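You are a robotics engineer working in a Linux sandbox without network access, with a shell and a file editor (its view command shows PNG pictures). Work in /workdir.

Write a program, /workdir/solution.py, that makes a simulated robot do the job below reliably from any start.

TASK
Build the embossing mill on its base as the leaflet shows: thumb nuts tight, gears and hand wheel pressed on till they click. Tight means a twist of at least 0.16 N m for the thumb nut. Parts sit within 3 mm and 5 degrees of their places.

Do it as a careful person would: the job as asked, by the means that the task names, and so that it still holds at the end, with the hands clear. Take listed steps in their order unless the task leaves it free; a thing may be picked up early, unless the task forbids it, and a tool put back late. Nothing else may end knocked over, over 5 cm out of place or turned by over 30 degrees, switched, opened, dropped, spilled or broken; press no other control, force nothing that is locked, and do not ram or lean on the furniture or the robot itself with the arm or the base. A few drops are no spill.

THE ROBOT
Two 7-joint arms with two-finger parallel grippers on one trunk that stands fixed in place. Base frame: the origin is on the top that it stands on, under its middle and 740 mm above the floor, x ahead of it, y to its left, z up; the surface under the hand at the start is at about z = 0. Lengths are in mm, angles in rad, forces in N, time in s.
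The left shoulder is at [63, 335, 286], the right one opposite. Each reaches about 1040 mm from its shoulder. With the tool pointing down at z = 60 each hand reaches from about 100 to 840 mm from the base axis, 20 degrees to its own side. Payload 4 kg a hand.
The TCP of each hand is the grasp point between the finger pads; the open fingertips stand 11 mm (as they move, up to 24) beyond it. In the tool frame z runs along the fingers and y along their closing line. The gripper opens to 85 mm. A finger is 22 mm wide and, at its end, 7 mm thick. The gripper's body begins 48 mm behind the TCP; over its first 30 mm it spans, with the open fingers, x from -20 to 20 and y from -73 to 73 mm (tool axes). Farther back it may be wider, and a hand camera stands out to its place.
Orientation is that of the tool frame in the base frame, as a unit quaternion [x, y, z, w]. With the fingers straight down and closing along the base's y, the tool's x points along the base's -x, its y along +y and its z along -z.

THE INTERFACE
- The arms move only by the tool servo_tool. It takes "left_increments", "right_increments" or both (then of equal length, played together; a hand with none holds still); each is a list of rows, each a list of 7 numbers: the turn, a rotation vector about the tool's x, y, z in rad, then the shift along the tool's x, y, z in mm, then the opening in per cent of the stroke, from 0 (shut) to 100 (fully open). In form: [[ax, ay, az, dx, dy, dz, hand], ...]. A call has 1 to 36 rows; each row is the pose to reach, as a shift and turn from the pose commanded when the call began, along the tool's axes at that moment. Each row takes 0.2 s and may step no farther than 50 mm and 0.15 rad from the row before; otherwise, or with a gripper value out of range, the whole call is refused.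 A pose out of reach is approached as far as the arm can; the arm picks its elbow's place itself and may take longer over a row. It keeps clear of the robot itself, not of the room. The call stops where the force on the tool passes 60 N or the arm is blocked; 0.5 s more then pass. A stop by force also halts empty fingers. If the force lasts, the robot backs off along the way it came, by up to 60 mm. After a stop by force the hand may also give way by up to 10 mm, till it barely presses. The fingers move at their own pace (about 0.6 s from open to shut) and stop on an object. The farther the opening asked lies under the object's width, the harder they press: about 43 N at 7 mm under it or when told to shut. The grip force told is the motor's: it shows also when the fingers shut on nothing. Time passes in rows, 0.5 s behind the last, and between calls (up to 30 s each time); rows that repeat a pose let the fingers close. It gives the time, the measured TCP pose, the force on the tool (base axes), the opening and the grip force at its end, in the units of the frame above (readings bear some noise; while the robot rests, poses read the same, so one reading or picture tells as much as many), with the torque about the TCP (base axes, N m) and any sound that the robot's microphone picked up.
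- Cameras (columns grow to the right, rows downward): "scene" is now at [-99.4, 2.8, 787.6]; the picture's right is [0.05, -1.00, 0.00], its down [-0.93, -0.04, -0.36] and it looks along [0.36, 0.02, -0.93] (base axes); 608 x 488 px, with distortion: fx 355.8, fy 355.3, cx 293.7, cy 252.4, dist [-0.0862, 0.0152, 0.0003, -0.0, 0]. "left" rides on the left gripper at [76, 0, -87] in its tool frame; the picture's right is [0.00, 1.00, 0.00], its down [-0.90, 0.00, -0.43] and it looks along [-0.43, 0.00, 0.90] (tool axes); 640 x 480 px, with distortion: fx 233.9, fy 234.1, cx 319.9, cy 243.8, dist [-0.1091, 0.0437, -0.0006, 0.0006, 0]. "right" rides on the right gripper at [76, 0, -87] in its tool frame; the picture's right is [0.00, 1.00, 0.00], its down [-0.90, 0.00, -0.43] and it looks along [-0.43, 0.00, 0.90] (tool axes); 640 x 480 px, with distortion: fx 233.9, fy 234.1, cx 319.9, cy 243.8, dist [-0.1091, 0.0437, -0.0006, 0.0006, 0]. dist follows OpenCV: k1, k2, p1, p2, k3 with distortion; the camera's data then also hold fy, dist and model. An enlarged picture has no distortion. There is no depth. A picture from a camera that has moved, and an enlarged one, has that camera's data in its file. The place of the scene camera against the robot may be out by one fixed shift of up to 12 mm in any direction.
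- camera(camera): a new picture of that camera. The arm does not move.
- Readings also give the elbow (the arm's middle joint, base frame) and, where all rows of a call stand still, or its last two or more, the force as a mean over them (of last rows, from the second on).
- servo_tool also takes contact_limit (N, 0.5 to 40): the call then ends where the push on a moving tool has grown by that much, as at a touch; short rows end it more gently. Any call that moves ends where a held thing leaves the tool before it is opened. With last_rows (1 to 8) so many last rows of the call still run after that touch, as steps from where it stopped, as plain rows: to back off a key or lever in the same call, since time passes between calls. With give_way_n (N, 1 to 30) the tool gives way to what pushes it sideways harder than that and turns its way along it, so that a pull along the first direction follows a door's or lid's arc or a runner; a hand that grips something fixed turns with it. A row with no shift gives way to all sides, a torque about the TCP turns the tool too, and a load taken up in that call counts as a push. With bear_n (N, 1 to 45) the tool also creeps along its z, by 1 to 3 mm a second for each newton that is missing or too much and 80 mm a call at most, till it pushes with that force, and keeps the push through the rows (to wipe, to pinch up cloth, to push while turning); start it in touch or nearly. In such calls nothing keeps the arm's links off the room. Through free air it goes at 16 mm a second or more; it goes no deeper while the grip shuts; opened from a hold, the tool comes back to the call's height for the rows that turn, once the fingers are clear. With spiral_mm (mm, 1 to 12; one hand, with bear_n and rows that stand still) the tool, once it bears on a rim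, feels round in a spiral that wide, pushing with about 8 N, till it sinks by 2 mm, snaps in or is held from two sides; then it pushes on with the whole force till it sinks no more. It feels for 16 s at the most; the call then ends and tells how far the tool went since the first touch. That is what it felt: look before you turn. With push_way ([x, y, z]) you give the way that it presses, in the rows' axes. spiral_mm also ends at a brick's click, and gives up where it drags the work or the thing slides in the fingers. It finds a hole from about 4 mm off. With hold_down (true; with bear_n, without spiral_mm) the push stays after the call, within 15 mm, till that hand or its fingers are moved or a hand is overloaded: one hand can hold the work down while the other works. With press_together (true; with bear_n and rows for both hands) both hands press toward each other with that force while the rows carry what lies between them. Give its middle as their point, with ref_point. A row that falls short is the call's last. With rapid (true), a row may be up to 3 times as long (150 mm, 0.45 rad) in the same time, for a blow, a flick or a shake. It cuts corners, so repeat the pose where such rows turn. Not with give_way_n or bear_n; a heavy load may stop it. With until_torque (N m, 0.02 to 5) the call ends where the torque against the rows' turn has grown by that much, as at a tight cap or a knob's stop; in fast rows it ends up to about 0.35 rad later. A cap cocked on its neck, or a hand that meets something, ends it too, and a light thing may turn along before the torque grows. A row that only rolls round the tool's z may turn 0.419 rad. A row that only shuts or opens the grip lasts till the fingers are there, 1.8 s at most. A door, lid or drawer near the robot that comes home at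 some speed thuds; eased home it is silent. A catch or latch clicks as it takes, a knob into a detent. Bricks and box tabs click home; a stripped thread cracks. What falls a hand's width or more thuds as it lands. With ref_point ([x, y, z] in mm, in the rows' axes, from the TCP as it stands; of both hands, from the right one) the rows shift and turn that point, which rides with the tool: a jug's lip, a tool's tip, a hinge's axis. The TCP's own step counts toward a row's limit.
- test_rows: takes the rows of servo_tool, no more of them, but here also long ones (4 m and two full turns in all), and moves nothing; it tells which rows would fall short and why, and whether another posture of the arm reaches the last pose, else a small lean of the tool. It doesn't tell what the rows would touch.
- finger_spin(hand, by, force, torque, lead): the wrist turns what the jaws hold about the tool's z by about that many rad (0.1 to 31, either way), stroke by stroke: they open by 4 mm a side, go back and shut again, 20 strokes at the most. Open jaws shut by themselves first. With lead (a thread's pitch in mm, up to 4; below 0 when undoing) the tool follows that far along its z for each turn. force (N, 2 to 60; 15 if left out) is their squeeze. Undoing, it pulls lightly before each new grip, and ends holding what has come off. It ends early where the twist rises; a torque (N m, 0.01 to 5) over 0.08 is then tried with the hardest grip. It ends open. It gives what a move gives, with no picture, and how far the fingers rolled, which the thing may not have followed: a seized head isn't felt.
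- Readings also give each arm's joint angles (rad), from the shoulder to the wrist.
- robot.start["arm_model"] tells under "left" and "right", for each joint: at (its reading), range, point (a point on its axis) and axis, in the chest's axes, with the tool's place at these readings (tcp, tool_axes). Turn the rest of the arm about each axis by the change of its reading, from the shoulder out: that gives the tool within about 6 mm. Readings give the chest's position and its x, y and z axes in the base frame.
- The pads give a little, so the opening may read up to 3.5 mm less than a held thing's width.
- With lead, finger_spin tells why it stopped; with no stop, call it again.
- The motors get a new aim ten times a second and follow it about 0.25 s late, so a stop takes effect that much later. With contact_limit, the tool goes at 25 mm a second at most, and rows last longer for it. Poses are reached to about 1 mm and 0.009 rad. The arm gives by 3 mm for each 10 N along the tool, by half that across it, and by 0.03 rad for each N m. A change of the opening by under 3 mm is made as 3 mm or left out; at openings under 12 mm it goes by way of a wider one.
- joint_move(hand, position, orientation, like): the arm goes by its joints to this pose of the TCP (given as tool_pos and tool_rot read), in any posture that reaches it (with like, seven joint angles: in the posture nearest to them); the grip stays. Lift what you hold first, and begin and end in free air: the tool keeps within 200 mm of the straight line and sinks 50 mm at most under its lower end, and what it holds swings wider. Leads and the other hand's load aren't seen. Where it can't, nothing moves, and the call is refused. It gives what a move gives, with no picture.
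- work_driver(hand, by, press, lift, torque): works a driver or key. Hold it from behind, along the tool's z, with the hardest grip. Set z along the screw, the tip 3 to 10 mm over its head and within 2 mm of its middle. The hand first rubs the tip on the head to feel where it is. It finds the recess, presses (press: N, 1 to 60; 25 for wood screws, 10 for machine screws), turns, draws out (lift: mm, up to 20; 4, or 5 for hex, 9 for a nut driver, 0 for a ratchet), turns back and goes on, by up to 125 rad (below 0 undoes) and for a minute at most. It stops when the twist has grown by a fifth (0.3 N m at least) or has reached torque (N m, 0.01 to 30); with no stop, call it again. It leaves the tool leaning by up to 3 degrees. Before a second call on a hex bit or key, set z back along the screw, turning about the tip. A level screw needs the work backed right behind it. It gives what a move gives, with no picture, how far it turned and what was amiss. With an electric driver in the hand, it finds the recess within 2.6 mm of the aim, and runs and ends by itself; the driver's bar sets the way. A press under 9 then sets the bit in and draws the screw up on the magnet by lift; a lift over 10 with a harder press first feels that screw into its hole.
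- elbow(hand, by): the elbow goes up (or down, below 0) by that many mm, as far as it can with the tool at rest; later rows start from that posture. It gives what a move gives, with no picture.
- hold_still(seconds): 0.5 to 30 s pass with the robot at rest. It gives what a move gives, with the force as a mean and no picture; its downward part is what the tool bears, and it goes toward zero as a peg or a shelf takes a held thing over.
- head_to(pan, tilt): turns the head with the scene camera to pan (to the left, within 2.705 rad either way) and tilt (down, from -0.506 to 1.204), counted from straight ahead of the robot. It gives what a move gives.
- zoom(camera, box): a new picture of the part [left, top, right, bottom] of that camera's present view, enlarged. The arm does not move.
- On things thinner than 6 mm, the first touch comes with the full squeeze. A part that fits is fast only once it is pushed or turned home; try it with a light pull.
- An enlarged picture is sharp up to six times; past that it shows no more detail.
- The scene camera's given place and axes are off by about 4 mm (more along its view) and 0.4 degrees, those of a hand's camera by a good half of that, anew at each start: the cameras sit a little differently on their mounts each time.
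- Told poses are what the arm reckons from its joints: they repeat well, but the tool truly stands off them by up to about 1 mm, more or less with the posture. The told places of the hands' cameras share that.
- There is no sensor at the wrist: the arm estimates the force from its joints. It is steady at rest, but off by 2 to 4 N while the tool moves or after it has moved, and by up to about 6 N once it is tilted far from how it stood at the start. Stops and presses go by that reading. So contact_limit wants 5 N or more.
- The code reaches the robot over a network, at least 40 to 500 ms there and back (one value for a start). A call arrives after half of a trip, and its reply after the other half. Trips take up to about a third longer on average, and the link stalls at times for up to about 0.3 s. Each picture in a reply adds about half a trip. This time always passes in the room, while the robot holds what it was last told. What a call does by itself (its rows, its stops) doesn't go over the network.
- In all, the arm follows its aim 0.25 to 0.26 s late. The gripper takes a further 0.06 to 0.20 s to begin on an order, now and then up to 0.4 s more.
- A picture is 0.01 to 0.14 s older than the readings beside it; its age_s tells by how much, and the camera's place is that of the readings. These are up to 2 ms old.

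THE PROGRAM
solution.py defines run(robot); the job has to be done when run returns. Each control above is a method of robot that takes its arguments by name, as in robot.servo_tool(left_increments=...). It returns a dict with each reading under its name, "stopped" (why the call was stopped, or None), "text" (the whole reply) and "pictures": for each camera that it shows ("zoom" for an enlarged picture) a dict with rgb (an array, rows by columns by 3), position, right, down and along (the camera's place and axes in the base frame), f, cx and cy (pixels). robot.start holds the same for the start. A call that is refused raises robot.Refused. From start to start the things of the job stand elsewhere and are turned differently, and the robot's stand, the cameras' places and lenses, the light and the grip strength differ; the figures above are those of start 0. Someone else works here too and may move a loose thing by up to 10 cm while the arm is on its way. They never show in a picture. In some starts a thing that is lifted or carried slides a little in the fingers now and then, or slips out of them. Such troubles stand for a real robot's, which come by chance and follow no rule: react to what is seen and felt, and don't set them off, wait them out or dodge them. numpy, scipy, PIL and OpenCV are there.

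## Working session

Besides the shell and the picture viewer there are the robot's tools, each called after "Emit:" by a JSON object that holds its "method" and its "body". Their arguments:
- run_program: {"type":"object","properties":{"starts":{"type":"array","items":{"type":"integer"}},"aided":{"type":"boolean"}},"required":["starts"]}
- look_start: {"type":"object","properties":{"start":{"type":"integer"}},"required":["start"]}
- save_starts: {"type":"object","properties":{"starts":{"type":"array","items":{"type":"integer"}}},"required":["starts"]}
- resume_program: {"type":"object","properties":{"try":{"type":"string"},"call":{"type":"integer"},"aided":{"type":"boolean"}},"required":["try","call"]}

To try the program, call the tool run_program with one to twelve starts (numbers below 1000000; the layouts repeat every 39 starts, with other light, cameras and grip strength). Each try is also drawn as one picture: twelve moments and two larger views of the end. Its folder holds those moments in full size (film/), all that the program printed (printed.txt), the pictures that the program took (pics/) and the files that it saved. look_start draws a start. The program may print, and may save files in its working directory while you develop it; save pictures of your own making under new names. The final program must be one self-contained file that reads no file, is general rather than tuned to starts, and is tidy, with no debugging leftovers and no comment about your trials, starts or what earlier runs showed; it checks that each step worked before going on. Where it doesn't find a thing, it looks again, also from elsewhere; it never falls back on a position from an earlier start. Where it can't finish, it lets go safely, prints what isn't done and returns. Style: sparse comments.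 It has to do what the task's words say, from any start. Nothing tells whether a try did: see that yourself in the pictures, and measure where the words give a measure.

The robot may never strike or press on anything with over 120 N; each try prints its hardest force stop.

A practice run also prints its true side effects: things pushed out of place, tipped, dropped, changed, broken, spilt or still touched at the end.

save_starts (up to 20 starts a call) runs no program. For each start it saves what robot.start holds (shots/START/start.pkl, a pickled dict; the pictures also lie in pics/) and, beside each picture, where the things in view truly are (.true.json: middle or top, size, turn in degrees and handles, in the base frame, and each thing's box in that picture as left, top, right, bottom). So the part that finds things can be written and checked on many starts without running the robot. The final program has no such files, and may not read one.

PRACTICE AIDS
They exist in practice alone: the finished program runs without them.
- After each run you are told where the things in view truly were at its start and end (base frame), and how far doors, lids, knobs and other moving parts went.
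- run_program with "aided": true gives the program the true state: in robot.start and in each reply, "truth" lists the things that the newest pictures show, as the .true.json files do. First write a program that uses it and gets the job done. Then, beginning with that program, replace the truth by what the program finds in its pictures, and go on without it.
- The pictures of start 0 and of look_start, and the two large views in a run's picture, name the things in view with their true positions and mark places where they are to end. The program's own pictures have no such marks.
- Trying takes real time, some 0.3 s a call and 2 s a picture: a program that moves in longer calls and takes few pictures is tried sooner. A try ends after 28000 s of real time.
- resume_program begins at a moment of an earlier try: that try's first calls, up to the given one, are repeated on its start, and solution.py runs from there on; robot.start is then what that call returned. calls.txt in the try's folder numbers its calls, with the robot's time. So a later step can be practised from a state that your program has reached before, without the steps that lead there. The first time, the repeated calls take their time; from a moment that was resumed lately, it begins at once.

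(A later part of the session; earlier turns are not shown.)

```bash
cd /workdir && cat src/70_motion.py src/80_plan.py
```

```text
# ---------------------------------------------------------------- moving and looking

LINK_ROOM, TRAVEL_ROOM, RELEASE_SPARE, ELBOW_DRIFT = 10.0, 15.0, 7.0, 25.0


class Slipped(Trouble):
    """The held part has left the fingers."""


class Link:
    """The robot, its newest readings and the clicks heard so far."""

    def __init__(self, robot):
        self.robot, self.readings, self.clicks = robot, dict(robot.start), 0

    def __call__(self, control, **arguments):
        try:
            reply = getattr(self.robot, control)(**{k: np.asarray(v).tolist() for k, v in arguments.items()})
        except self.robot.Refused as refusal:
            raise Trouble(f'{control} was refused: {refusal}')
        self.readings.update(reply)
        self.clicks += any(word in str(reply.get('heard')) for word in ('click', 'snap'))
        return reply


class Camera:
    def __init__(self, link, name):
        picture = link.readings['pictures'][name]
        self.link, self.name, self.mount, self.correction = link, name, camera_frame(picture), np.eye(4)
        self.matrix = np.array([[picture['f'], 0, picture['cx']], [0, picture['fy'], picture['cy']], [0, 0, 1]])
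        self.dist, self.size = np.array(picture['dist']), np.array(picture['rgb'].shape[1::-1])

    def view(self, points=None, blockers=(), carrier=np.eye(4)):
        """An enlarged picture that takes in the points as far as it can, or the whole field."""
        lo, hi = np.zeros(2), self.size
        if points is not None:
            local = carry(inv(carrier @ self.mount), points)
            local[:, 2] = np.maximum(local[:, 2], 0.55 * norm(local[:, :2], axis=1))
            pixels = cv2.projectPoints(local, 0 * Z, 0 * Z, self.matrix, self.dist)[0][:, 0]
            lo, hi = np.clip([pixels.min(0), pixels.max(0)], 0, self.size)
            extent = self.size * np.clip(((hi - lo) / self.size).max(), 1 / 6, 1)
            lo = np.clip((lo + hi - extent) / 2, 0, self.size - extent)
            hi = lo + extent
        picture = self.link('zoom', camera=self.name, box=np.r_[lo, hi].astype(int))['pictures']['zoom']
        return View(picture, self.correction, blockers)


def round_about(centre, radius):
    angles = spaced(0, 2 * pi, 0.5)
    return centre + radius * np.c_[np.cos(angles), np.sin(angles), 0 * angles]


def raised(pose, level):
    return shift(0, 0, max(0.0, level - pose[2, 3])) @ pose


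def way_out(pose):
    """Back along the fingers, then up."""
    return [shift(0, 0, h) @ pose @ shift(0, 0, -25) for h in (0, 65)]


def sweep_room(points, poses, obstacles, limit):
    """The least distance from the obstacles and from the bench top, for points that ride along the poses."""
    cloud = np.vstack([carry(T, points) for T in poses])
    return distances(cloud, obstacles, limit).min(), cloud[:, 2].min()


class Arm:
    def __init__(self, link, side, world):
        start = link.readings
        self.link, self.side, self.world, self.other = link, side, world, None
        self.chain = Chain(start['arm_model'][side], frame(np.array(start['chest axes']).T, start['chest position']))
        self.camera = Camera(link, side)
        self.camera.mount = inv(self.tool) @ self.camera.mount
        self.opening, self.load, self.held, self.parked, self.setbacks = 85.0, None, None, False, []

    def read(self, what):
        return np.array(self.link.readings[f'{self.side}_{what}'])

    @property
    def tool(self):
        return frame(Rotation.from_quat(self.read('tool_rot')).as_matrix(), self.read('tool_pos'))

    @property
    def q(self):
        return self.read('joint angles')

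    @property
    def gap(self):
        return float(np.clip(self.read('finger_gap'), 0, 85))

    def bodies(self):
        return [self.chain.column(), *self.chain.links(self.q), (hand_shape(round(self.gap)), self.tool)]

    def obstacles(self, but=None, whole=True):
        """What this arm has to keep off; unless whole, the other arm is taken to be parked."""
        return self.world.obstacles(but or self.load) + (self.other.bodies() if whole else self.other.chain.stood_up())

    def look(self, points, mill=True):
        blockers = self.bodies() + self.other.bodies() + self.world.mast + self.world.furniture + self.world.built * mill
        return self.camera.view(points, blockers, self.tool)

    def look_round(self, points):
        """Views from here and from up to three places beside."""
        start, views = self.tool, [self.look(points)]
        for k in (0, 2, 4, 1, 3, 5):
            way = line(self.tool, shift(45 * turn(Z * k * pi / 3)[:3, 0]) @ start)
            if len(views) < 4 and self.room(way, self.gap) > TRAVEL_ROOM and self.router().follow(self.q, way) is not None:
                self.play(way, settle=2)
                views.append(self.look(points))
        return views

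    def viewpoint(self, target, turned, distance):
        pose = shift(target) @ turned
        return pose @ shift(-self.camera.mount[:3, 3] - distance * unit(Z - 0.25 * X))

    def play(self, poses, opening=None, settle=0, **options):
        """Runs through the poses; tells whether the last was reached. Only with options may the arm stop early."""
        self.opening, self.parked = self.opening if opening is None else min(opening, 85.0), False
        ahead = list(poses) or [self.tool]
        goal = ahead[-1]
        room = self.chain.clearance(self.chain.follow(self.q, ahead)[0], self.obstacles(), 0)
        if room[np.isfinite(room)].min() < min(room[0] - 2, -2):
            raise Trouble(f'the {self.side} elbow has no room')
        ahead += [goal] * settle
        while ahead:
            batch, ahead = ahead[:36], ahead[36:]
            steps = [inv(self.tool) @ T for T in batch]
            rows = [np.r_[rotvec(T), T[:3, 3], max(self.opening, 0) / 0.85] for T in steps]
            stopped = self.link('servo_tool', **{f'{self.side}_increments': rows}, **options)['stopped']
            self.check_load()
            if self.load is None and 'left the tool' in str(stopped):
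                # What the fingertips only pushed on counts as held, so its parting ends the call.
                rest = batch[int(np.argmin([apart(self.tool, T) + 300 * angle(self.tool, T) for T in batch])):] + ahead
                ahead, stopped = line(self.tool, rest[0]) + rest[1:], None
            elif stopped:
                break
        reached = apart(self.tool, goal) < 4 and angle(self.tool, goal) < 0.04
        if not reached and not options and (stopped or not self.straight(goal, settle=1, contact_limit=20)):
            raise Trouble(f'the {self.side} arm fell short: {stopped}')
        return reached and not stopped

    def check_load(self):
        if self.load is not None:
            self.load.pose = self.tool @ self.held
            if self.gap < self.opening + 3.5:
                name, self.load = self.load.kind.name, None
                raise Slipped(f'the {name} left the fingers')

    def straight(self, *ends, step=45.0, **options):
        return self.play(line(self.tool, *ends, step=step), **options)

    def grip(self, opening):
        self.play([], opening, contact_limit=40)

    def let_go(self, away):
        self.load = None
        self.grip(self.gap + RELEASE_SPARE)
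        self.straight(shift(away) @ self.tool, settle=1)

    def sight_load(self):
        """Finds how the part sits in the fingers, in which it may have slid or turned; tells how well it fits the picture, unless hidden."""
        kind, tool, found = self.load.kind, self.tool, []
        pose = self.load.pose = tool @ self.held
        view = self.camera.view(self.load.surround(1.3), [(hand_shape(round(self.gap), True), tool)] + self.world.built + self.world.mast, tool)
        if edge_score(view, kind.detail, pose)[1] < 0.1:
            return 1.0
        pads, sigma = tool @ shift(0, 0, 15), [4, 0.8, 4, 0.006, 0.08, 0.006, 0.1 if kind.round else 1e-4]
        starts = [(0, 2, 0, 0), (0, -2, 0, 0), *itertools.product((0, 6, -6, 12, -12, 18, -18), [0], (0, 7, -6), (0, 0.15, -0.15, 0.32, -0.32))]
        for tried, (*slid, pivot) in enumerate(sorted(starts, key=lambda s: norm(np.multiply(s, (1, 1, 1, 45)))), 1):
            for look in kind.lookalikes if kind.round else HALF_TURN[:1]:
                def poses(x):
                    return [pads @ nudge(x) @ shift(slid) @ turn(Y * pivot) @ inv(pads) @ pose @ look @ turn(Z * x[6])]

                fitted = poses(align([view], kind.detail, poses, sigma, [4.5, 3.5, 3, 2, 1.5, 1, 0.6][2 * (tried == 1):]))[0]
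                slide = norm(carry(fitted, kind.shape.mid) - carry(pose, kind.shape.mid)) + 45 * norm(np.cross(fitted[:3, 2], pose[:3, 2]))
                score, share = edge_score(view, kind.detail, fitted)
                found.append((score * min(1, 0.4 + 0.75 * share) - 0.003 * slide, fitted))
            score, best = max(found, key=lambda f: f[0])
            if score > {1: 0.78, 14: 0.7, 47: 0.62}.get(tried, 1):
                break
        if score > 0.4:
            self.load.pose = best
            self.load.orient([view], [self.load])
            self.held = inv(tool) @ self.load.pose
        return score

    def room(self, poses, gap):
        return min(sweep_room(hand_shape(round(gap)).skin[::3], poses, self.obstacles(whole=False) + [self.chain.column()], 25))

    def press(self, way, force, opening=None, **options):
        """Pushes along the way with the force; tells how far the tool got."""
        start = self.tool
        self.play([start] * 3, opening, bear_n=force, push_way=way @ start[:3, :3], **options)
        return (self.tool - start)[:3, 3] @ way

    def sweep(self, start, end, on_top):
        """Comes down at the start and slides a thing along with the fingertips; tells how far they went."""
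        way = (end - start)[:3, 3]
        down = self.straight(way_out(start)[0], start, contact_limit=9)
        if on_top:
            self.press(-Z, 7)
            self.straight(shift(way) @ self.tool, step=6, bear_n=7, push_way=-Z @ start[:3, :3])
        elif down:
            self.straight(end, contact_limit=15)
        went = (self.tool - start)[:3, 3] * (1, 1, 0)
        off = shift(4 * (Z if on_top else -unit(way))) @ self.tool
        self.straight(off, *way_out(off))
        return went

    def options(self, first, then, obstacles, spare=0.0):
        """Postures at the first pose from which the arm can go straight on through the others, and what each costs."""
        q = self.chain.postures(first)
        if not len(q):
            return q, np.zeros(0)
        track = self.chain.follow(q, line(first, *then, step=60))
        room = self.chain.clearance(track, obstacles).min(1)
        free = (room > LINK_ROOM + spare) & (self.chain.margin(track).min(1) > spare / 150)
        return q[free], self.chain.awkward(track[free, -1]) + np.maximum(45 - room[free], 0) / 40

    def router(self):
        return Router(self, self.gap, self.obstacles(), self.load and (self.load.kind.shape, self.held))

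    def travel(self, goal, then=(), opening=None):
        if opening is not None and abs(opening - self.gap) > 3:
            free = [pose for _, pose in self.router().lifts(self.tool) if self.room([pose], opening) > 5]
            if free and apart(free[0], self.tool) > 1:
                self.straight(free[0])
            self.grip(opening)
        for _ in range(8):
            if self.chain.clearance(self.q, self.obstacles()) < 0:
                self.link('elbow', hand=self.side, by=80)
            if self.proceed(self.router().rows(goal, then), line(goal, *then, step=60)):
                return
        raise Trouble(f'the {self.side} elbow keeps straying')

    def proceed(self, rows, after):
        """Runs the rows, so few at a time that an elbow that takes another way touches nothing; tells whether the way stayed free."""
        router = self.router()
        while rows:
            track = self.chain.follow(self.q, rows)[0, 1:]
            sure = self.chain.clearance(track, router.obstacles, ELBOW_DRIFT * np.arange(1, len(rows) + 1)) > 0
            count = len(rows) if sure.all() else max(np.argmin(sure), 2)
            self.play(rows[:count], settle=2 * (count >= len(rows)))
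            rows = rows[count:]
            if router.follow(self.q, rows + after, 4) is None:
                return False
        return True

    def park(self):
        """Stands the arm up, above the other one's work and out of the head's view."""
        inward = -np.sign(self.chain.shoulder[1])
        for bearing, lean in itertools.product((0.0, 0.5 * inward, -0.5 * inward), (-0.1, 0.1)):
            if not self.parked:
                q = np.r_[bearing * self.chain.sign[0], lean, 0, 0.9, 0, 1.2, np.clip(self.q[6], -2.2, 2.2)]
                with contextlib.suppress(Trouble):
                    self.travel(self.chain.fk(q)[0][0])
                    self.parked = True


class Router:
    """Finds rows up, over and down to a goal that keep the hand and the links free and leave the moves after it open."""

    def __init__(self, arm, gap, obstacles, load=None):
        self.arm, self.chain, self.obstacles = arm, arm.chain, obstacles
        self.solid = obstacles + [arm.chain.column()]
        self.hand = hand_shape(round(gap)).skin[::3]
        self.pieces = [self.hand, carry(load[1], load[0].skin[::3])] if load else [self.hand]
        self.body = np.vstack(self.pieces)
        self.least = min(arm.chain.clearance(arm.q, obstacles) - 2, LINK_ROOM)

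    def lifts(self, pose, lean=0):
        """Poses above this one with hand and load in the open, and what each costs."""
        found, below, way = [], pose, self.arm.world.ways_up(pose)[lean]
        limits = [(points, min(sweep_room(points, [pose], self.solid, 3)[0] - spare, 1)) for points, spare in zip(self.pieces, (2, 3.5))]
        for level in [pose[2, 3]] + [z for z in (90, 120, 150, 200, 250, 320, 420) if z > pose[2, 3] + 10]:
            lifted = shift((level - pose[2, 3]) * way) @ pose
            if any(sweep_room(points, [below] + line(below, lifted, step=20), self.solid, 3)[0] < least for points, least in limits):
                break
            room, lowest = sweep_room(self.body, [lifted], self.solid, 20)
            if min(room, lowest) > TRAVEL_ROOM:
                found.append(((level - pose[2, 3]) / 300 + max(70 - lowest, 0) / 25, lifted))
            below = lifted
        return found + (self.lifts(pose, 1) if len(found) < 3 and pose[2, 3] < 200 and not lean else [])

    def landings(self, goal, then, spare=0.0):
        """Cost, posture and pose of the ways to come down to the goal and go on from it."""
        lifts = self.lifts(goal) if sweep_room(self.hand, [goal], self.solid, 3)[0] > 1 else ()
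        return [(cost + more, q, end) for cost, end in lifts for q, more in zip(*self.arm.options(end, [goal, *then], self.obstacles, spare))]

    def leg(self, start, q, posture, end=None):
        """Rows that follow the tool as the joints go evenly to the posture; None where the hand would not be free."""
        steps = np.linspace(q, posture, 25)
        T = self.chain.fk(steps)[0]
        rows = np.r_[0, np.cumsum(np.maximum(apart(T[:-1], T[1:]) / 44, angle(T[:-1], T[1:]) / 0.13) + 1e-6)]
        at = np.linspace(0, rows[-1], 2 * int(rows[-1]) + 3)
        T = self.chain.fk(np.stack([np.interp(at, rows, joint) for joint in steps.T], 1))[0]
        if min(sweep_room(self.body, T[1:-1], self.solid, 20)) > TRAVEL_ROOM - 1:
            return line(start, *T[2:-1:2], T[-1] if end is None else end)

    def follow(self, q, poses, slack=0.0):
        track = self.chain.follow(q, poses)[0]
        if self.chain.clearance(track, self.obstacles).min() > self.least - slack:
            return track[-1]

    def attempts(self, nodes, targets):
        """Pairs of a reached place and a target posture: the direct ones, then ones from ever new places on random detours."""
        def cost(node, target):
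            return node[0] + target[0] + 0.3 * np.abs(target[1] - node[1]).max()

        yield from sorted(itertools.product(nodes, targets), key=lambda pair: cost(*pair))[:60]
        rng = np.random.default_rng(0)
        for _ in range(500):
            spent, q, start, rows = min((nodes[i] for i in rng.integers(len(nodes), size=2)), key=lambda n: n[0])
            toward = rng.uniform(0, 0.7) * (targets[rng.integers(len(targets))][1] - q)
            step = rng.uniform(0.4, 1.2) * rng.normal((0, -0.1, 0, -0.15, 0, 0.1, 0), (0.5, 0.25, 0.5, 0.25, 0.6, 0.5, 0.6))
            leg = self.leg(start, q, np.clip(q + toward + step, self.chain.lo + 0.2, self.chain.hi - 0.2))
            q = self.follow(q, leg) if leg else None
            if q is not None:
                nodes.append((spent + len(leg) / 20, q, leg[-1], rows + leg))
                yield nodes[-1], min(targets, key=lambda target: cost(nodes[-1], target) + rng.uniform(0, 1.5))

    def rows(self, goal, then):
        arm, chain, nodes, targets, found = self.arm, self.chain, [], self.landings(goal, then), []
        if not targets:
            raise Trouble(f'the {arm.side} hand has no room')
        for cost, start in self.lifts(arm.tool):
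            q = self.follow(arm.q, line(arm.tool, start))
            if q is not None:
                nodes.append((cost, q, start, line(arm.tool, start)))
        for (spent, q, start, rows), (_, posture, end) in self.attempts(nodes or [(0, arm.q, arm.tool, [])], targets):
            leg = self.leg(start, q, posture, end)
            q = None if leg is None else self.follow(q, leg + line(end, goal) + line(goal, *then, step=60))
            if q is not None:
                awkward, wanted = chain.awkward(np.array([q, posture]))
                found.append((awkward + (len(rows) + len(leg)) / 40, rows + leg + line(end, goal)))
                if awkward < wanted + 0.6 or len(found) > 5:
                    break
        if not found:
            raise Trouble(f'the {arm.side} arm has no free way')
        return min(found, key=lambda f: f[0])[1]


# ---------------------------------------------------------------- choosing a grasp

TILTS = np.radians([0, 10, -10, 20, -20, 29, -29, 37, -37, 45, -45, 53, -53])
SLIDES, BITES = np.array([0, 3, -3, 6, -6, 9, -9, 15, -15, 22, -22, 30, -30.0]), np.array([19, 14, 10, 6, 2.5])
LOOK_HEIGHT, HOVER, LINK_SPARE = 85.0, 18.0, 4.0
Grasp = collections.namedtuple('Grasp', 'cost pose width')
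Plan = collections.namedtuple('Plan', 'cost arm thing grasp pick opening seat twin release')


def grasps(kind, pose, thorough):
    """Tool poses, in the part's own frame, that take it from above as it lies; the soundest first."""
    found, back, centre = [], inv(pose), carry(pose, kind.shape.mid)
    floor = max(0.0, carry(pose, kind.shape.corners)[:, 2].min()) + (1.5 if thorough else kind.bare)
    for pinch in kind.pinches:
        axis, points = pose[:3, :3] @ pinch.axis, carry(pose, pinch.points)
        if abs(axis[2]) > 0.35:
            continue
        middle, full = points.mean(0), None
        for tilt, y in itertools.product(TILTS, (axis, -axis)):
            z = unit(y * y[2] - Z)
            R = np.c_[np.cross(y, z), y, z] @ turn(Y * tilt)[:3, :3]
            u, _, w = ((points - middle) @ R).T
            under = np.abs(u - SLIDES[:, None]) < 10.6
            first = np.where(under, w, 1e3).min(1)
            lowest = middle[2] + SLIDES * R[2, 0] - 11 * abs(R[2, 0]) - (pinch.width / 2 + 14) * abs(R[2, 1]) - floor
            depth = np.minimum(first[:, None] + BITES, lowest[:, None] / -R[2, 2])
            held = under[:, None] & (w < depth[..., None])
            count = held.sum(-1)
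            full = full or count[0, 2]
            mean_u, mean_w = (held @ v / np.maximum(count, 1) for v in (u, w))
            lever = (middle + mean_u[..., None] * R[:, 0] + mean_w[..., None] * R[:, 2] - centre) @ np.cross(y, z)
            cost = abs(tilt) + 1.5 * abs(axis[2]) + np.abs(lever) / 12 + np.abs(mean_u - SLIDES[:, None]) / 20
            cost += np.maximum(8 - (depth - mean_w), 0) / 8 + 1.5 * np.maximum(1 - count / max(full, 1), 0)
            cost[(count < 0.3 * max(full, 1)) | (depth - mean_w < 1.8) | (np.diff(depth, prepend=np.inf) == 0)] = np.inf
            for i, j in np.argwhere(cost < min(cost.min() + 2.5 - 3 * min(abs(tilt), 0.7) + 9 * thorough, 9)):
                tool = frame(R, middle + SLIDES[i] * R[:, 0] + (depth[i, j] - fingertip(pinch.width)) * R[:, 2])
                found.append(Grasp(cost[i, j], back @ tool, pinch.width))
    return sorted(found, key=lambda g: g.cost)


class Planner:
    """Weighs ways for one arm to bring one thing to one of several places."""

    def __init__(self, arm, thing, thorough=False):
        self.arm, self.thing, self.kind, self.thorough, self.known = arm, thing, thing.kind, thorough, {}
        self.obstacles = arm.obstacles(but=thing, whole=False)
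        self.solid = self.obstacles + [arm.chain.column()]

    def remembered(self, function, pose, grain, *more):
        key = function.__name__, np.round(pose[:3] / (0.02, 0.02, 0.02, grain) + 0.013).astype(int).tobytes(), *more
            self.known[key] = function(pose, *more)

    def strain(self, pose, way):
        """The least cost of a posture that brings the tool down to the pose, the last stretch along the way."""
        before = shift(way) @ pose
        costs = self.arm.options(raised(before, 120 if self.thorough else 200), [before, pose], self.obstacles, LINK_SPARE)[1]
        setbacks = sum(apart(T, pose) < 40 and angle(T, pose) < 0.5 for T in self.arm.setbacks)
        return costs.min(initial=np.inf) + 1.5 * setbacks if setbacks < 3 else np.inf

    def room(self, poses, gap, more=()):
        room, lowest = sweep_room(hand_shape(round(gap)).skin, poses, self.solid + list(more), 8)
        return room if lowest > 0.5 else -1

    def overhung(self, pose):
        """Whether the thing would catch on something whichever way it is lifted."""
        ways = np.arange(0, 130, 6)[:, None, None, None] * self.arm.world.ways_up(pose)[:, None]
        room = distances(carry(pose, self.kind.shape.skin) + ways, self.solid, 3).min(2)
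        return (room.min(0) < np.minimum(room[0], 2) - 1.5).all()

    def pick(self, grasp):
        """The cost of taking the thing so, and the opening to come with."""
        tool = self.thing.pose @ grasp.pose
        cost = np.inf if self.remembered(self.overhung, self.thing.pose, 1) else self.remembered(self.strain, tool, 25, (0, 0, LOOK_HEIGHT))
        best = np.inf, None
        if cost == np.inf or hand_shape(round(grasp.width), True).distance(carry(inv(tool), self.thing.points)).min() < -2:
            return best
        for spare in (16, 8, 5) if self.thorough else (16, 8):
            gap = min(grasp.width + spare, 85)
            room = self.room([tool], gap)
            if room > 1.5 and self.room([shift(0, 0, h) @ tool for h in (0, 5, 10, 18)], gap, [self.thing.body]) > 1.5:
                room = min(room, self.room([shift(0, 0, h) @ tool for h in (10, 22, 36, 55, 80, 110)], gap))
                if room > 1.5:
                    best = min(best, (cost + 0.2 * max(6 - room, 0) + (16 - spare) / 20, gap), key=lambda b: b[0])
                if room >= 6:
                    break
        return best

    def can_pick(self, move=0 * Z):
        """Whether the thing can be taken at all, once it has been moved so."""
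        moved = copy.copy(self)
        moved.thing = Thing(self.kind, shift(move) @ self.thing.pose)
        return any(moved.pick(grasp)[0] < np.inf for grasp in grasps(self.kind, moved.thing.pose, False))

    def place(self, tool, width, axis, entry, drop):
        """The cost of leaving the thing with this pose of the tool, and how far short of it the fingers have to let go."""
        axis, gap = np.array(axis), width + RELEASE_SPARE
        strain = self.remembered(self.strain, tool, 25, tuple(np.round(axis * (entry + HOVER)))) if tool[2, 2] < 0.05 else np.inf
        if strain == np.inf or self.room([shift(axis * drop) @ tool], gap) < 1:
            return np.inf, None
        release = 0.0
        while (room := self.room([shift(axis * release) @ tool], gap)) < 1:
            release = min(drop, release + max(1.2 - room, 0.7))
        way = [shift(axis * h) @ tool for h in np.r_[np.arange(release + 8, entry, 16), entry + HOVER]]
        if self.room(way + [shift(0, 0, h) @ way[-1] for h in (25, 60, 110)], gap) < 1:
            return np.inf, None
        return strain + 0.06 * release + 0.1 * max(3 - room, 0), release

    def places(self, grasp, seats, twins, drop):
        """(cost, seat, twin) wherever the hand would come from above and keep off the bench; the cheapest first."""
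        tools = (np.array(seats)[:, None] @ np.array(twins) @ grasp.pose).reshape(-1, 4, 4)
        lowest = tools[:, 2, 3] + (tools[:, 2, :3] @ hand_shape(round(grasp.width + RELEASE_SPARE)).corners.T).min(1) + drop
        costs = 0.3 * np.abs(tools[:, 2, 1]) + 0.03 * angle(tools, self.thing.pose @ grasp.pose)
        fit = np.flatnonzero((tools[:, 2, 2] < 0.05) & (np.abs(tools[:, 2, 1]) < 0.75) & (lowest > 0.5))
        return [(costs[i], seats[i // len(twins)], twins[i % len(twins)]) for i in sorted(fit, key=costs.take)]

    def placing(self, grasp, places, entry, drop):
        """The cheapest (cost, seat, twin, release) for a grasp."""
        best = np.inf, None, None, None
        for least, seat, twin in places:
            if least < best[0] - 0.2:
                cost, release = self.remembered(self.place, seat @ twin @ grasp.pose, 0.7, grasp.width, tuple(np.round(seat[:3, 2], 3)), entry, drop)
                best = min(best, (cost + least, seat, twin, release), key=lambda b: b[0])
        return best

    def reachable(self, plan, entry):
        coming = Router(self.arm, plan.opening, self.obstacles + [self.thing.body])
        going = Router(self.arm, plan.grasp.width, self.obstacles, (self.kind.shape, inv(plan.grasp.pose)))
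        over, down = (plan.seat @ shift(0, 0, h) @ plan.twin @ plan.grasp.pose for h in (entry + HOVER, plan.release))
        above = shift(0, 0, LOOK_HEIGHT) @ plan.pick
        return coming.landings(above, [plan.pick], LINK_SPARE) and going.lifts(plan.pick) and going.landings(over, [down], LINK_SPARE)

    def plan(self, seats, twins, entry, drop, bound=np.inf):
        best, now, enough = None, self.arm.tool, np.inf
        for grasp in grasps(self.kind, self.thing.pose, self.thorough):
            if grasp.cost >= min(bound, enough):
                break
            tool = self.thing.pose @ grasp.pose
            cost = grasp.cost + 0.1 * angle(now, tool) * (not self.arm.parked)
            places = self.places(grasp, seats, twins, drop)
            if not places or cost + self.remembered(self.strain, tool, 25, (0, 0, LOOK_HEIGHT)) >= bound:
                continue
            if self.room([tool], min(grasp.width + 6, 85)) < 1:
                continue
            there, *where = self.placing(grasp, places, entry, drop)
            here, opening = self.pick(grasp) if cost + there < bound else (np.inf, None)
            plan = Plan(cost + there + here, self.arm, self.thing, grasp, tool, opening, *where)
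            if plan.cost < bound and self.reachable(plan, entry):
                best, bound, enough = plan, plan.cost, min(enough, grasp.cost + 0.5)
        return best

    def holds(self, way, on_top):
        """(cost, tool pose, gap to close) for the shut fingertips over the thing's top, or behind it."""
        points, middle, side = self.thing.points, self.thing.middle, np.cross(Z, way)
        if on_top:
            spots = [middle] + [middle + 0.7 * (points[np.argmax(points @ T[:3, 0])] - middle) for T in rolls(Z, 8)]
            spots = [(norm((p - middle)[:2]) / 40, (*p[:2], points[norm((points - p)[:, :2], axis=1) < 9, 2].max() + 4), 0) for p in spots]
        else:
            rear = ((points - middle) @ way)[np.abs((points - middle) @ side) < 16].min()
            spots = [(abs(aside) / 10, (*(middle + (rear - gap - 10) * way + aside * side)[:2], max(points[:, 2].min(), 0) + 3), gap)
                     for gap in (6, 16) for aside in (0, 7, -7)]
        turns = rolls(Z, 8) if on_top else [turn(Z * np.arctan2(way[1], way[0])) @ T for T in rolls(Z, 4)]
        return sorted(((cost + abs(tilt), shift(spot) @ T @ upright(0, tilt) @ shift(11 * np.sign(tilt), 0, -fingertip(0)), gap)
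                       for cost, spot, gap in spots for T in turns for tilt in (0, 0.4, -0.4, 0.75, -0.75)), key=lambda hold: hold[0])

    def open_to(self, pose, touching=False):
        return self.room([pose] + line(pose, *way_out(pose), step=12), 0, [self.thing.body] * (not touching)) > 1.5

    def sweeps(self, way, length, on_top):
        """(cost, arm, start, end) for the fingertips to slide the thing along the way."""
        points = self.thing.points
        tight = min(distances(points, self.solid, 3).min(), 0) - 1.5
        if distances(points + np.arange(10, length + 1, 10)[:, None, None] * way, self.solid, 3).min() < tight:
            return
        for cost, start, gap in self.holds(way, on_top):
            end = shift(way * (length + gap)) @ start
            if self.remembered(self.open_to, start, 1) and self.open_to(end, True) and self.room(line(start, end, step=10), 0) > 1.5:
                near, above = way_out(start)
                costs = self.arm.options(above, [near, start, end, *way_out(end)], self.obstacles, LINK_SPARE)[1]
                yield from ((cost + more + self.arm.parked, self.arm, start, end) for more in np.sort(costs)[:1])
```

```bash
cd /workdir && cat dev/tover.py; echo ------; cat dev/tover2.py; echo -----; cat dev/build.sh; cat dev/cfg.txt
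```

```text
exec(open('/workdir/dev/feas.py').read().split("if __name__")[0])
for s in range(39):
    job=fake(s); w=job.world; now=w.things; out=[]
    for kind,_ in STEPS:
        earlier = dict(itertools.takewhile(lambda step: step[0] is not kind, STEPS))
        w.things=[t for t in now if t.kind not in earlier]+[Thing(k,w.mill@seat) for k in earlier for seat in earlier[k]]
        for t in w.known(kind):
            if Planner(job.arms[0],t).overhung(t.pose): out.append((kind.name,carry(inv(w.mill),t.middle).round(),hasattr(t,'made')))
            if Planner(job.arms[0],t).overhung(t.pose):
                P=Planner(job.arms[0],t)
                for i,ob in enumerate(P.solid):
                    r=distances(t.points+np.arange(0,130,6)[:,None,None]*Z,[ob],3).min(1)
                    if r.min()<0.5: print('   ',i,len(P.solid),[(x.kind.name,hasattr(x,'made')) for x in w.things if x.pose is ob[1]],ob[0].box.half,ob[1][:3,3].round(),r.round(1))

    if out: print(s,out)
------
exec(open('/workdir/dev/feas.py').read().split("if __name__")[0])
for s in (18,25):
    job=fake(s); w=job.world
    for t in w.known(CHEEK):
        P=Planner(job.arms[0],t)
        if P.overhung(t.pose):
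            ways = np.arange(0, 130, 6)[:, None, None, None] * w.ways_up(t.pose)[:, None]
            print(s,t.middle,np.degrees(rotvec(t.pose)),w.mast[1][1][:2,0]); print(distances(t.points+ways,P.solid,9).min(2).T.round(0))
            print(carry(inv(w.mast[1][1]),carry(t.pose,t.kind.shape.corners))[::2])
-----
#!/bin/bash
cd /workdir
if [ -z "$1" ]; then cat src/*.py > solution.py; else cat src/*.py dev/harness.py dev/main_$1.py > solution.py; fi
python3 -m py_compile solution.py && wc -l solution.py
dict(drop=0, cap=500, tcap=2500, total=9000)
```

```bash
cd /workdir && cp -r src bak/src_ctx14a && export OMP_NUM_THREADS=1 && python3 dev/tover2.py; cat dev/feas.py | head -60; cat src/85_fit.py
```

```text
18 [110.  -9.  20.] [ 0.  0. 14.] [ 0.96 -0.29]
[[  9.   9.   9.   9.   9.   9.   9.   9.   4.  -2.  -8. -12. -12. -12. -12. -12. -12. -12. -10.  -4.   2.   8.]
 [  9.   9.   9.   9.   9.   9.   9.   9.   4.  -1.   1.   2.   4.   6.   7.   9.   9.   9.   9.   9.   9.   9.]]
[[ 76.96  -6.78   0.  ]
 [ 66.69  10.38   0.  ]
 [149.04  36.36   0.  ]
 [138.77  53.52   0.  ]]
25 [104. -36.  20.] [  0.   0. -39.] [0.98 0.22]
[[ 9.  9.  9.  9.  9.  9.  9.  9.  4. -2. -7. -7. -7. -7. -7. -7. -7. -7. -7. -4.  2.  8.]
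 [ 9.  9.  9.  9.  9.  9.  9.  9.  4. -2. -3. -4. -2. -1.  1.  3.  5.  6.  8.  9.  9.  9.]]
[[ 59.65 -31.24   0.  ]
 [ 75.35 -18.85   0.  ]
 [111.69 -97.18   0.  ]
 [127.39 -84.79   0.  ]]
exec(open('/workdir/dev/load.py').read())
KINDS={k.name:k for k,_ in STEPS}
def fake(s):
    st=pickle.load(open(f'/workdir/shots/{s}/start.pkl','rb')); _ROBOT[0].start=st; job=Job(_ROBOT[0]); w=job.world
    d=pickle.load(open(f'/workdir/dev/worlds/{s}.pkl','rb')); w.mill=d['mill']; w.set_room(np.array([[-350,-600],[450,600.]])); w.furniture=[(LEAFLET,d['leaf'])]
    w.things=[Thing(KINDS[n],T) for n,T in d['things']]
    for k,seats in STEPS:
        while sum(t.kind is k for t in w.things)<len(seats): w.things.append(Thing(k,shift(440,-420-60*len(w.things)%3+w.mill[1,3]*.5+70*(20-len(w.things)),0)@k.rests[0])); w.things[-1].made=1
    for a in job.arms: a.parked=True
    return job
if __name__=='__main__':
  for s in map(int,sys.argv[1:]):
    job=fake(s); w=job.world; out=[]; T0=time.time(); last=None
    for kind,seats in STEPS:
        for seat in seats:
            t0=time.time(); best=None
            for arm in sorted(job.arms,key=lambda a:a is not last):
                for th in [t for t in w.loose if t.kind is kind]:
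                    extra=0.5*(arm is not last)
                    p=Planner(arm,th).plan([w.mill@seat],kind.twins,kind.entry,kind.drop,(best.cost if best else np.inf)-extra,centred=kind is NUT)
                    if p: best=p._replace(cost=p.cost+extra)
            if best is None:
                th=[t for t in w.loose if t.kind is kind][0]; out.append(f'**{kind.name}{"(made)"*hasattr(th,"made")} {th.middle[:2].round()} {time.time()-t0:.0f}s**'); th.pose=w.mill@seat
            else:
                th=best.thing; last=best.arm; T=th.pose@best.grasp.pose; tilt=np.degrees(np.arccos(-T[2,2]))
                out.append(f'{kind.name.split()[0][:4]}:{best.arm.side[0]}{best.cost:.1f}'+(f't{tilt:.0f}' if tilt>1 else '')+(f'r{best.release:.0f}' if best.release else '')+(f'({time.time()-t0:.0f}s)' if time.time()-t0>5 else ''))
                th.pose=best.seat@best.twin
            th.seat=seat
    print(s,f'{time.time()-T0:.0f}s',' '.join(out),flush=True)


# ---------------------------------------------------------------- seating a part

class Fitting:
    """Slides the held part onto its seat; heights count from there, along the way it comes in."""

    def __init__(self, plan, seat):
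        self.plan, self.seat, self.arm, self.thing, self.kind = plan, seat, plan.arm, plan.thing, plan.thing.kind
        self.world, self.place, self.felt, self.slipped = plan.arm.world, plan.arm.world.mill @ seat, np.inf, False

    @property
    def axis(self):
        return self.place[:3, 2]

    @property
    def height(self):
        return (inv(self.place) @ self.arm.tool @ self.arm.held @ inv(self.plan.twin))[2, 3]

    def tool_at(self, height):
        return self.place @ shift(0, 0, height) @ self.plan.twin @ inv(self.arm.held)

    def sight_seat(self):
        """The seat as this hand sees it from here, which takes out the arm's own small errors."""
        view = self.arm.look(carry(self.world.mill, BASE.shape.corners), mill=False)
        others = self.world.built[1:] + [self.thing.body]
        mill = fit_pose([view], BASE.shape, self.world.mill, [1, 1, 0.7, 0.002, 0.002, 0.004], [2.5, 2, 1.5, 1, 0.6], others=others)
        self.place = mill @ self.seat

    def advance(self, target, slack, step, force):
        """Goes down to the target, feeling round for the way where the part stands on an edge above the slack."""
        for feel in (True, True, False):
            if self.height > target + 1:
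                free = self.height > self.kind.entry + 1
                goal = self.tool_at(target) if free else shift(self.axis * (target - self.height)) @ self.arm.tool
                self.arm.straight(*[self.tool_at(self.kind.entry + 0.5)] * bool(free), goal, step=step, contact_limit=force)
            if self.height < slack:
                return True
            if feel:
                self.arm.press(-self.axis, 9, spiral_mm=3)
        return False

    def enter(self):
        end, slack = self.plan.release + 0.4, max(self.plan.release, self.kind.drop) + 2.5
        first = max(end, self.kind.entry - 20)
        return self.advance(first, max(first + 2.5, slack), 4, 8) and self.advance(end, slack, 45, 15)

    def withdraw(self):
        return self.axis * (self.kind.entry + HOVER - self.height)

    def offset(self):
        """How far from its seat the part is seen to be."""
        shape, thing, found = self.kind.shape, self.thing, []
        view = self.arm.look(thing.surround(1.4), mill=False)
        others, seated = [body for body in self.world.built if body[1] is not thing.pose], self.place @ self.plan.twin
        for height in (0, 4, 9, 15):
            pose = fit_pose([view], shape, shift(self.axis * height) @ seated, [1, 1, 2, 0.02, 0.02, 0.01], [2.5, 2, 1.5, 1, 0.6], self.place, others)
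            found.append((edge_score(view, shape, pose, others)[0] - 0.04 * (height > 0), pose))
        score, pose = max(found, key=lambda f: f[0])
        return score, inv(self.place) @ pose @ inv(self.plan.twin)

    def seen_within(self, height):
        score, offset = self.offset()
        return score > 0.48 and norm(offset[:2, 3]) < 3 and -5 < offset[2, 3] < height

    def entered(self):
        """Whether the part was so far in that it slides on by itself."""
        return self.height < self.kind.entry - 6 and apart(self.arm.tool, self.tool_at(self.height)) < 6

    def adapt(self):
        """Fits the plan to how the part really sits in the fingers."""
        plan, grasp, drop = self.plan, self.plan.grasp._replace(pose=inv(self.arm.held)), self.kind.drop + 3
        if apart(grasp.pose, plan.grasp.pose) > 2.5 or angle(grasp.pose, plan.grasp.pose) > 0.05:
            planner, twins = Planner(self.arm, self.thing), [T for T in self.kind.twins if angle(T, plan.twin) < 0.4]
            cost, _, twin, release = planner.placing(grasp, planner.places(grasp, [plan.seat], twins, drop), self.kind.entry, drop)
            if cost == np.inf:
                raise Trouble(f'the {self.kind.name} has slid too far in the fingers')
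            self.plan = plan._replace(grasp=grasp, twin=twin, release=release)

    def insert(self):
        arm, kind, free = self.arm, self.kind, False
        self.adapt()
        for _ in range(4):
            if not free:
                arm.travel(self.tool_at(kind.entry + HOVER), [self.tool_at(self.plan.release)])
            arm.sight_load()
            self.adapt()
            self.sight_seat()
            over, near, down = (self.tool_at(height) for height in (kind.entry + HOVER, kind.entry + 5, self.plan.release))
            if free := arm.router().follow(arm.q, line(arm.tool, over, down), 7) is not None:
                arm.straight(over, near, settle=1)
                if self.enter():
                    return
                arm.straight(shift(self.withdraw()) @ arm.tool, settle=1)
        raise Trouble(f'the {kind.name} does not go onto its seat')

    def pushes(self):
        """Openings and tool poses that bring the fingertips near the middle of the part's face, as the tool is turned and otherwise."""
        arm, shape, seat = self.arm, self.kind.shape, self.world.mill @ self.seat
        face = shape.solids[0].hi[2] if self.kind.round else shape.box.hi[2]
        others = [seat @ turn(Z * roll) @ turn(Y * (pi + tilt)) for roll in spaced(0, 2 * pi, 0.4) for tilt in (0, 0.4, -0.4, 0.75, -0.75)]
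        for T in [arm.tool] + sorted((T for T in others if T[2, 2] < 0.05), key=lambda T: angle(T, arm.tool) + T[:3, 2] @ self.axis):
            turned, found, obstacles = frame(T[:3, :3]), [], arm.obstacles()
            for gap, x, y in itertools.product((16, 24, 0), (0, 3, -3, 6, -6), (0, 3, -3, 6, -6)):
                tips = carry(turned, [(side, 0, fingertip(gap)) for side in (-11, 11)])
                leading = np.average(tips, 0, np.exp(-tips @ self.axis))
                aside = np.cross(self.axis, np.cross(carry(turned, (x, y, 0)), self.axis))
                pose = shift(carry(seat, (face + 3.5) * Z) - leading + aside) @ turned
                room = min(sweep_room(hand_shape(gap).skin, [shift(self.axis * h) @ pose for h in (0, 6, 12, 20, 28)], obstacles, 5))
                on_shaft_end = self.kind.round * max(6 - np.hypot(x, max(gap / 2 - abs(y), 0)), 0)
                if room > 1:
                    cost = np.hypot(x, y) / 3 + 0.4 * on_shaft_end + 3 * max(2.2 - room, 0) + 0.02 * abs(gap - 16)
                    found.append((cost, gap, self.place @ inv(seat) @ pose))
            for _, gap, pose in sorted(found, key=lambda f: f[0])[:4:2]:
                clear = shift(self.axis * (max(shape.box.hi[2], self.kind.entry) - 6)) @ pose
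                if self.direct(clear, pose) or Router(arm, gap, obstacles).landings(clear, [pose]):
                    yield gap, clear, pose

    def back(self, clear):
        return shift(self.axis * max((clear - self.arm.tool)[:3, 3] @ self.axis, 0)) @ self.arm.tool

    def direct(self, clear, pose):
        """Whether the hand can go over to the push as it stands, with the elbow free."""
        arm = self.arm
        return angle(arm.tool, pose) < 0.05 and arm.router().follow(arm.q, line(arm.tool, self.back(clear), clear, pose)) is not None

    def push(self, gap, clear, pose):
        arm = self.arm
        if self.direct(clear, pose):
            arm.straight(self.back(clear), clear)
            arm.grip(gap)
        else:
            arm.travel(clear, [pose], gap)
        arm.straight(shift(self.axis * -2) @ pose, step=5, contact_limit=7)
        self.bear()
        self.felt = self.touch()
        for _ in range(3):
            if arm.straight(self.back(clear), settle=1, contact_limit=20):
                break

    def touch(self):
        """The height at which the part would just touch the hand."""
        hand, part = carry(self.arm.tool, hand_shape(round(self.arm.gap)).skin), [(self.kind.shape, self.place @ self.plan.twin)]
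        return next((h for h in np.arange(-30, 20, 0.5) if distances(hand - h * self.axis, part, 1).min() < 0), np.inf)

    def bear(self):
        """Pushes, and rubs round on a part that hangs on an edge."""
        self.arm.press(-self.axis, 10)
        if self.touch() > 2.3:
            self.arm.press(-self.axis, 12, spiral_mm=3)

    def missing(self):
        """Whether the fingers went on through the part's place."""
        return self.felt < -min(self.kind.shape.box.hi[2] - 2.5, 11)

    def home(self):
        """Whether the part was felt on its seat, or was brought there and is seen there."""
        return -3.2 < self.felt < 2.3 or not (self.slipped or self.missing() or 0 < self.felt < 8) and self.seen_within(2.8)

    def stays(self):
        """Whether a part that is not found to be home had better be left as it is, like one that the posts run through."""
        return bool(self.kind.shape.cuts) and not self.missing()

    def release(self):
        self.arm.let_go(self.withdraw())

    def finish(self):
        if self.home():
            return True
        for arm in (self.arm, self.arm.other):
            self.arm = arm
            arm.other.park()
            for push in itertools.islice(self.pushes(), 3):
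                with excused():
                    self.push(*push)
                if (home := self.home()) or self.missing():
                    return home
        return False

    def run(self):
        try:
            if self.plan.grasp:
                self.insert()
        except Slipped:
            self.slipped = True
            if not self.entered():
                raise
        self.thing.seat, self.thing.pose, self.arm.load = self.seat, self.world.mill @ self.seat @ self.plan.twin, None
        if self.plan.grasp:
            self.release()
        if self.finish():
            return True
        if self.stays():
            return False
        self.thing.seat = None
        raise Trouble(f'the {self.kind.name} is not on its seat')


class Screwing(Fitting):
    tight = False

    def enter(self):
        """A nut that is on its post stops where the thread begins."""
        return self.advance(1.5, THREAD + 3, 3, 6) and self.height > THREAD / 2

    @property
    def square(self):
        """Whether the fingers hold the nut so that they can spin it."""
        grasp = inv(self.arm.held)
        tips = carry(grasp, fingertip(self.arm.gap) * Z)
        return self.arm.gap > self.plan.grasp.width - 4 and grasp[2, 2] < -0.9993 and norm(tips[:2]) < 3 and 3 < tips[2] < 11

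    def take_square(self, height):
        width, found = NUT.pinches[0].width, []
        grasp = Grasp(0, shift(0, 0, NUT.bare + fingertip(width)) @ upright(0), width)
        for arm in (self.arm, self.arm.other):
            planner = Planner(arm, self.thing)
            cost, _, twin, _ = planner.placing(grasp, planner.places(grasp, [self.plan.seat], NUT.twins, 0), NUT.entry, 0)
            found.append((cost + 2 * arm.parked, arm, twin))
        cost, arm, twin = min(found, key=lambda f: f[0])
        if cost == np.inf:
            raise Trouble('no hand can spin the nut')
        self.arm, self.plan, arm.held = arm, self.plan._replace(grasp=grasp, twin=twin), inv(grasp.pose)
        arm.other.park()
        arm.travel(self.tool_at(NUT.entry + HOVER), [self.tool_at(0)], width + 12)
        self.sight_seat()
        arm.straight(self.tool_at(NUT.entry + HOVER), self.tool_at(height), contact_limit=9)
        arm.grip(width - 11)

    def spin(self, by):
        """Turns the nut on; tells whether it met the twist."""
        reply = self.arm.link('finger_spin', hand=self.arm.side, by=by, lead=PITCH, torque=TWIST)
        self.arm.opening = self.arm.gap
        return 'twist' in str(reply['stopped'])

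    def screw(self):
        self.arm.press(-self.axis, 5)
        self.tight = any(self.spin(4 * pi) and self.spin(pi / 2) for _ in range(7))
        spun = carry(inv(self.place) @ self.arm.tool, fingertip(self.arm.gap) * Z)
        self.place = self.place @ shift(*spun[:2], 0)
        self.arm.straight(shift(self.withdraw()) @ self.arm.tool, settle=1)

    def home(self):
        return self.tight and self.seen_within(2.8)

    def stays(self):
        return self.tight or self.seen_within(THREAD + 4)

    def release(self):
        (self.screw if self.square else super().release)()

    def finish(self):
        for _ in range(3):
            if self.home():
                return True
            if not self.stays():
                break
            with excused():
                self.take_square(THREAD)
                self.screw()
        return self.home()

    def retighten(self):
        with excused():
            self.take_square(THREAD / 3)
            self.screw()
        return self.finish()


class Clicking(Fitting):
    """The grip only slides the part on; the fingertips then push on its face till it clicks."""

    def __init__(self, plan, seat):
        super().__init__(plan, seat)
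        self.clicks = self.arm.link.clicks

    def enter(self):
        return self.advance(0, 5, 4, 8)

    def home(self):
        return self.arm.link.clicks > self.clicks

    def bear(self):
        for force in (24, 35, 45):
            if not self.home():
                self.arm.press(-self.axis, force)
        if not self.home():
            self.arm.straight(shift(self.axis * -3) @ self.arm.tool, step=0.5, settle=2, contact_limit=10)


FITTINGS = {NUT: Screwing, YELLOW_GEAR: Clicking, BLUE_GEAR: Clicking, WHEEL: Clicking}
```

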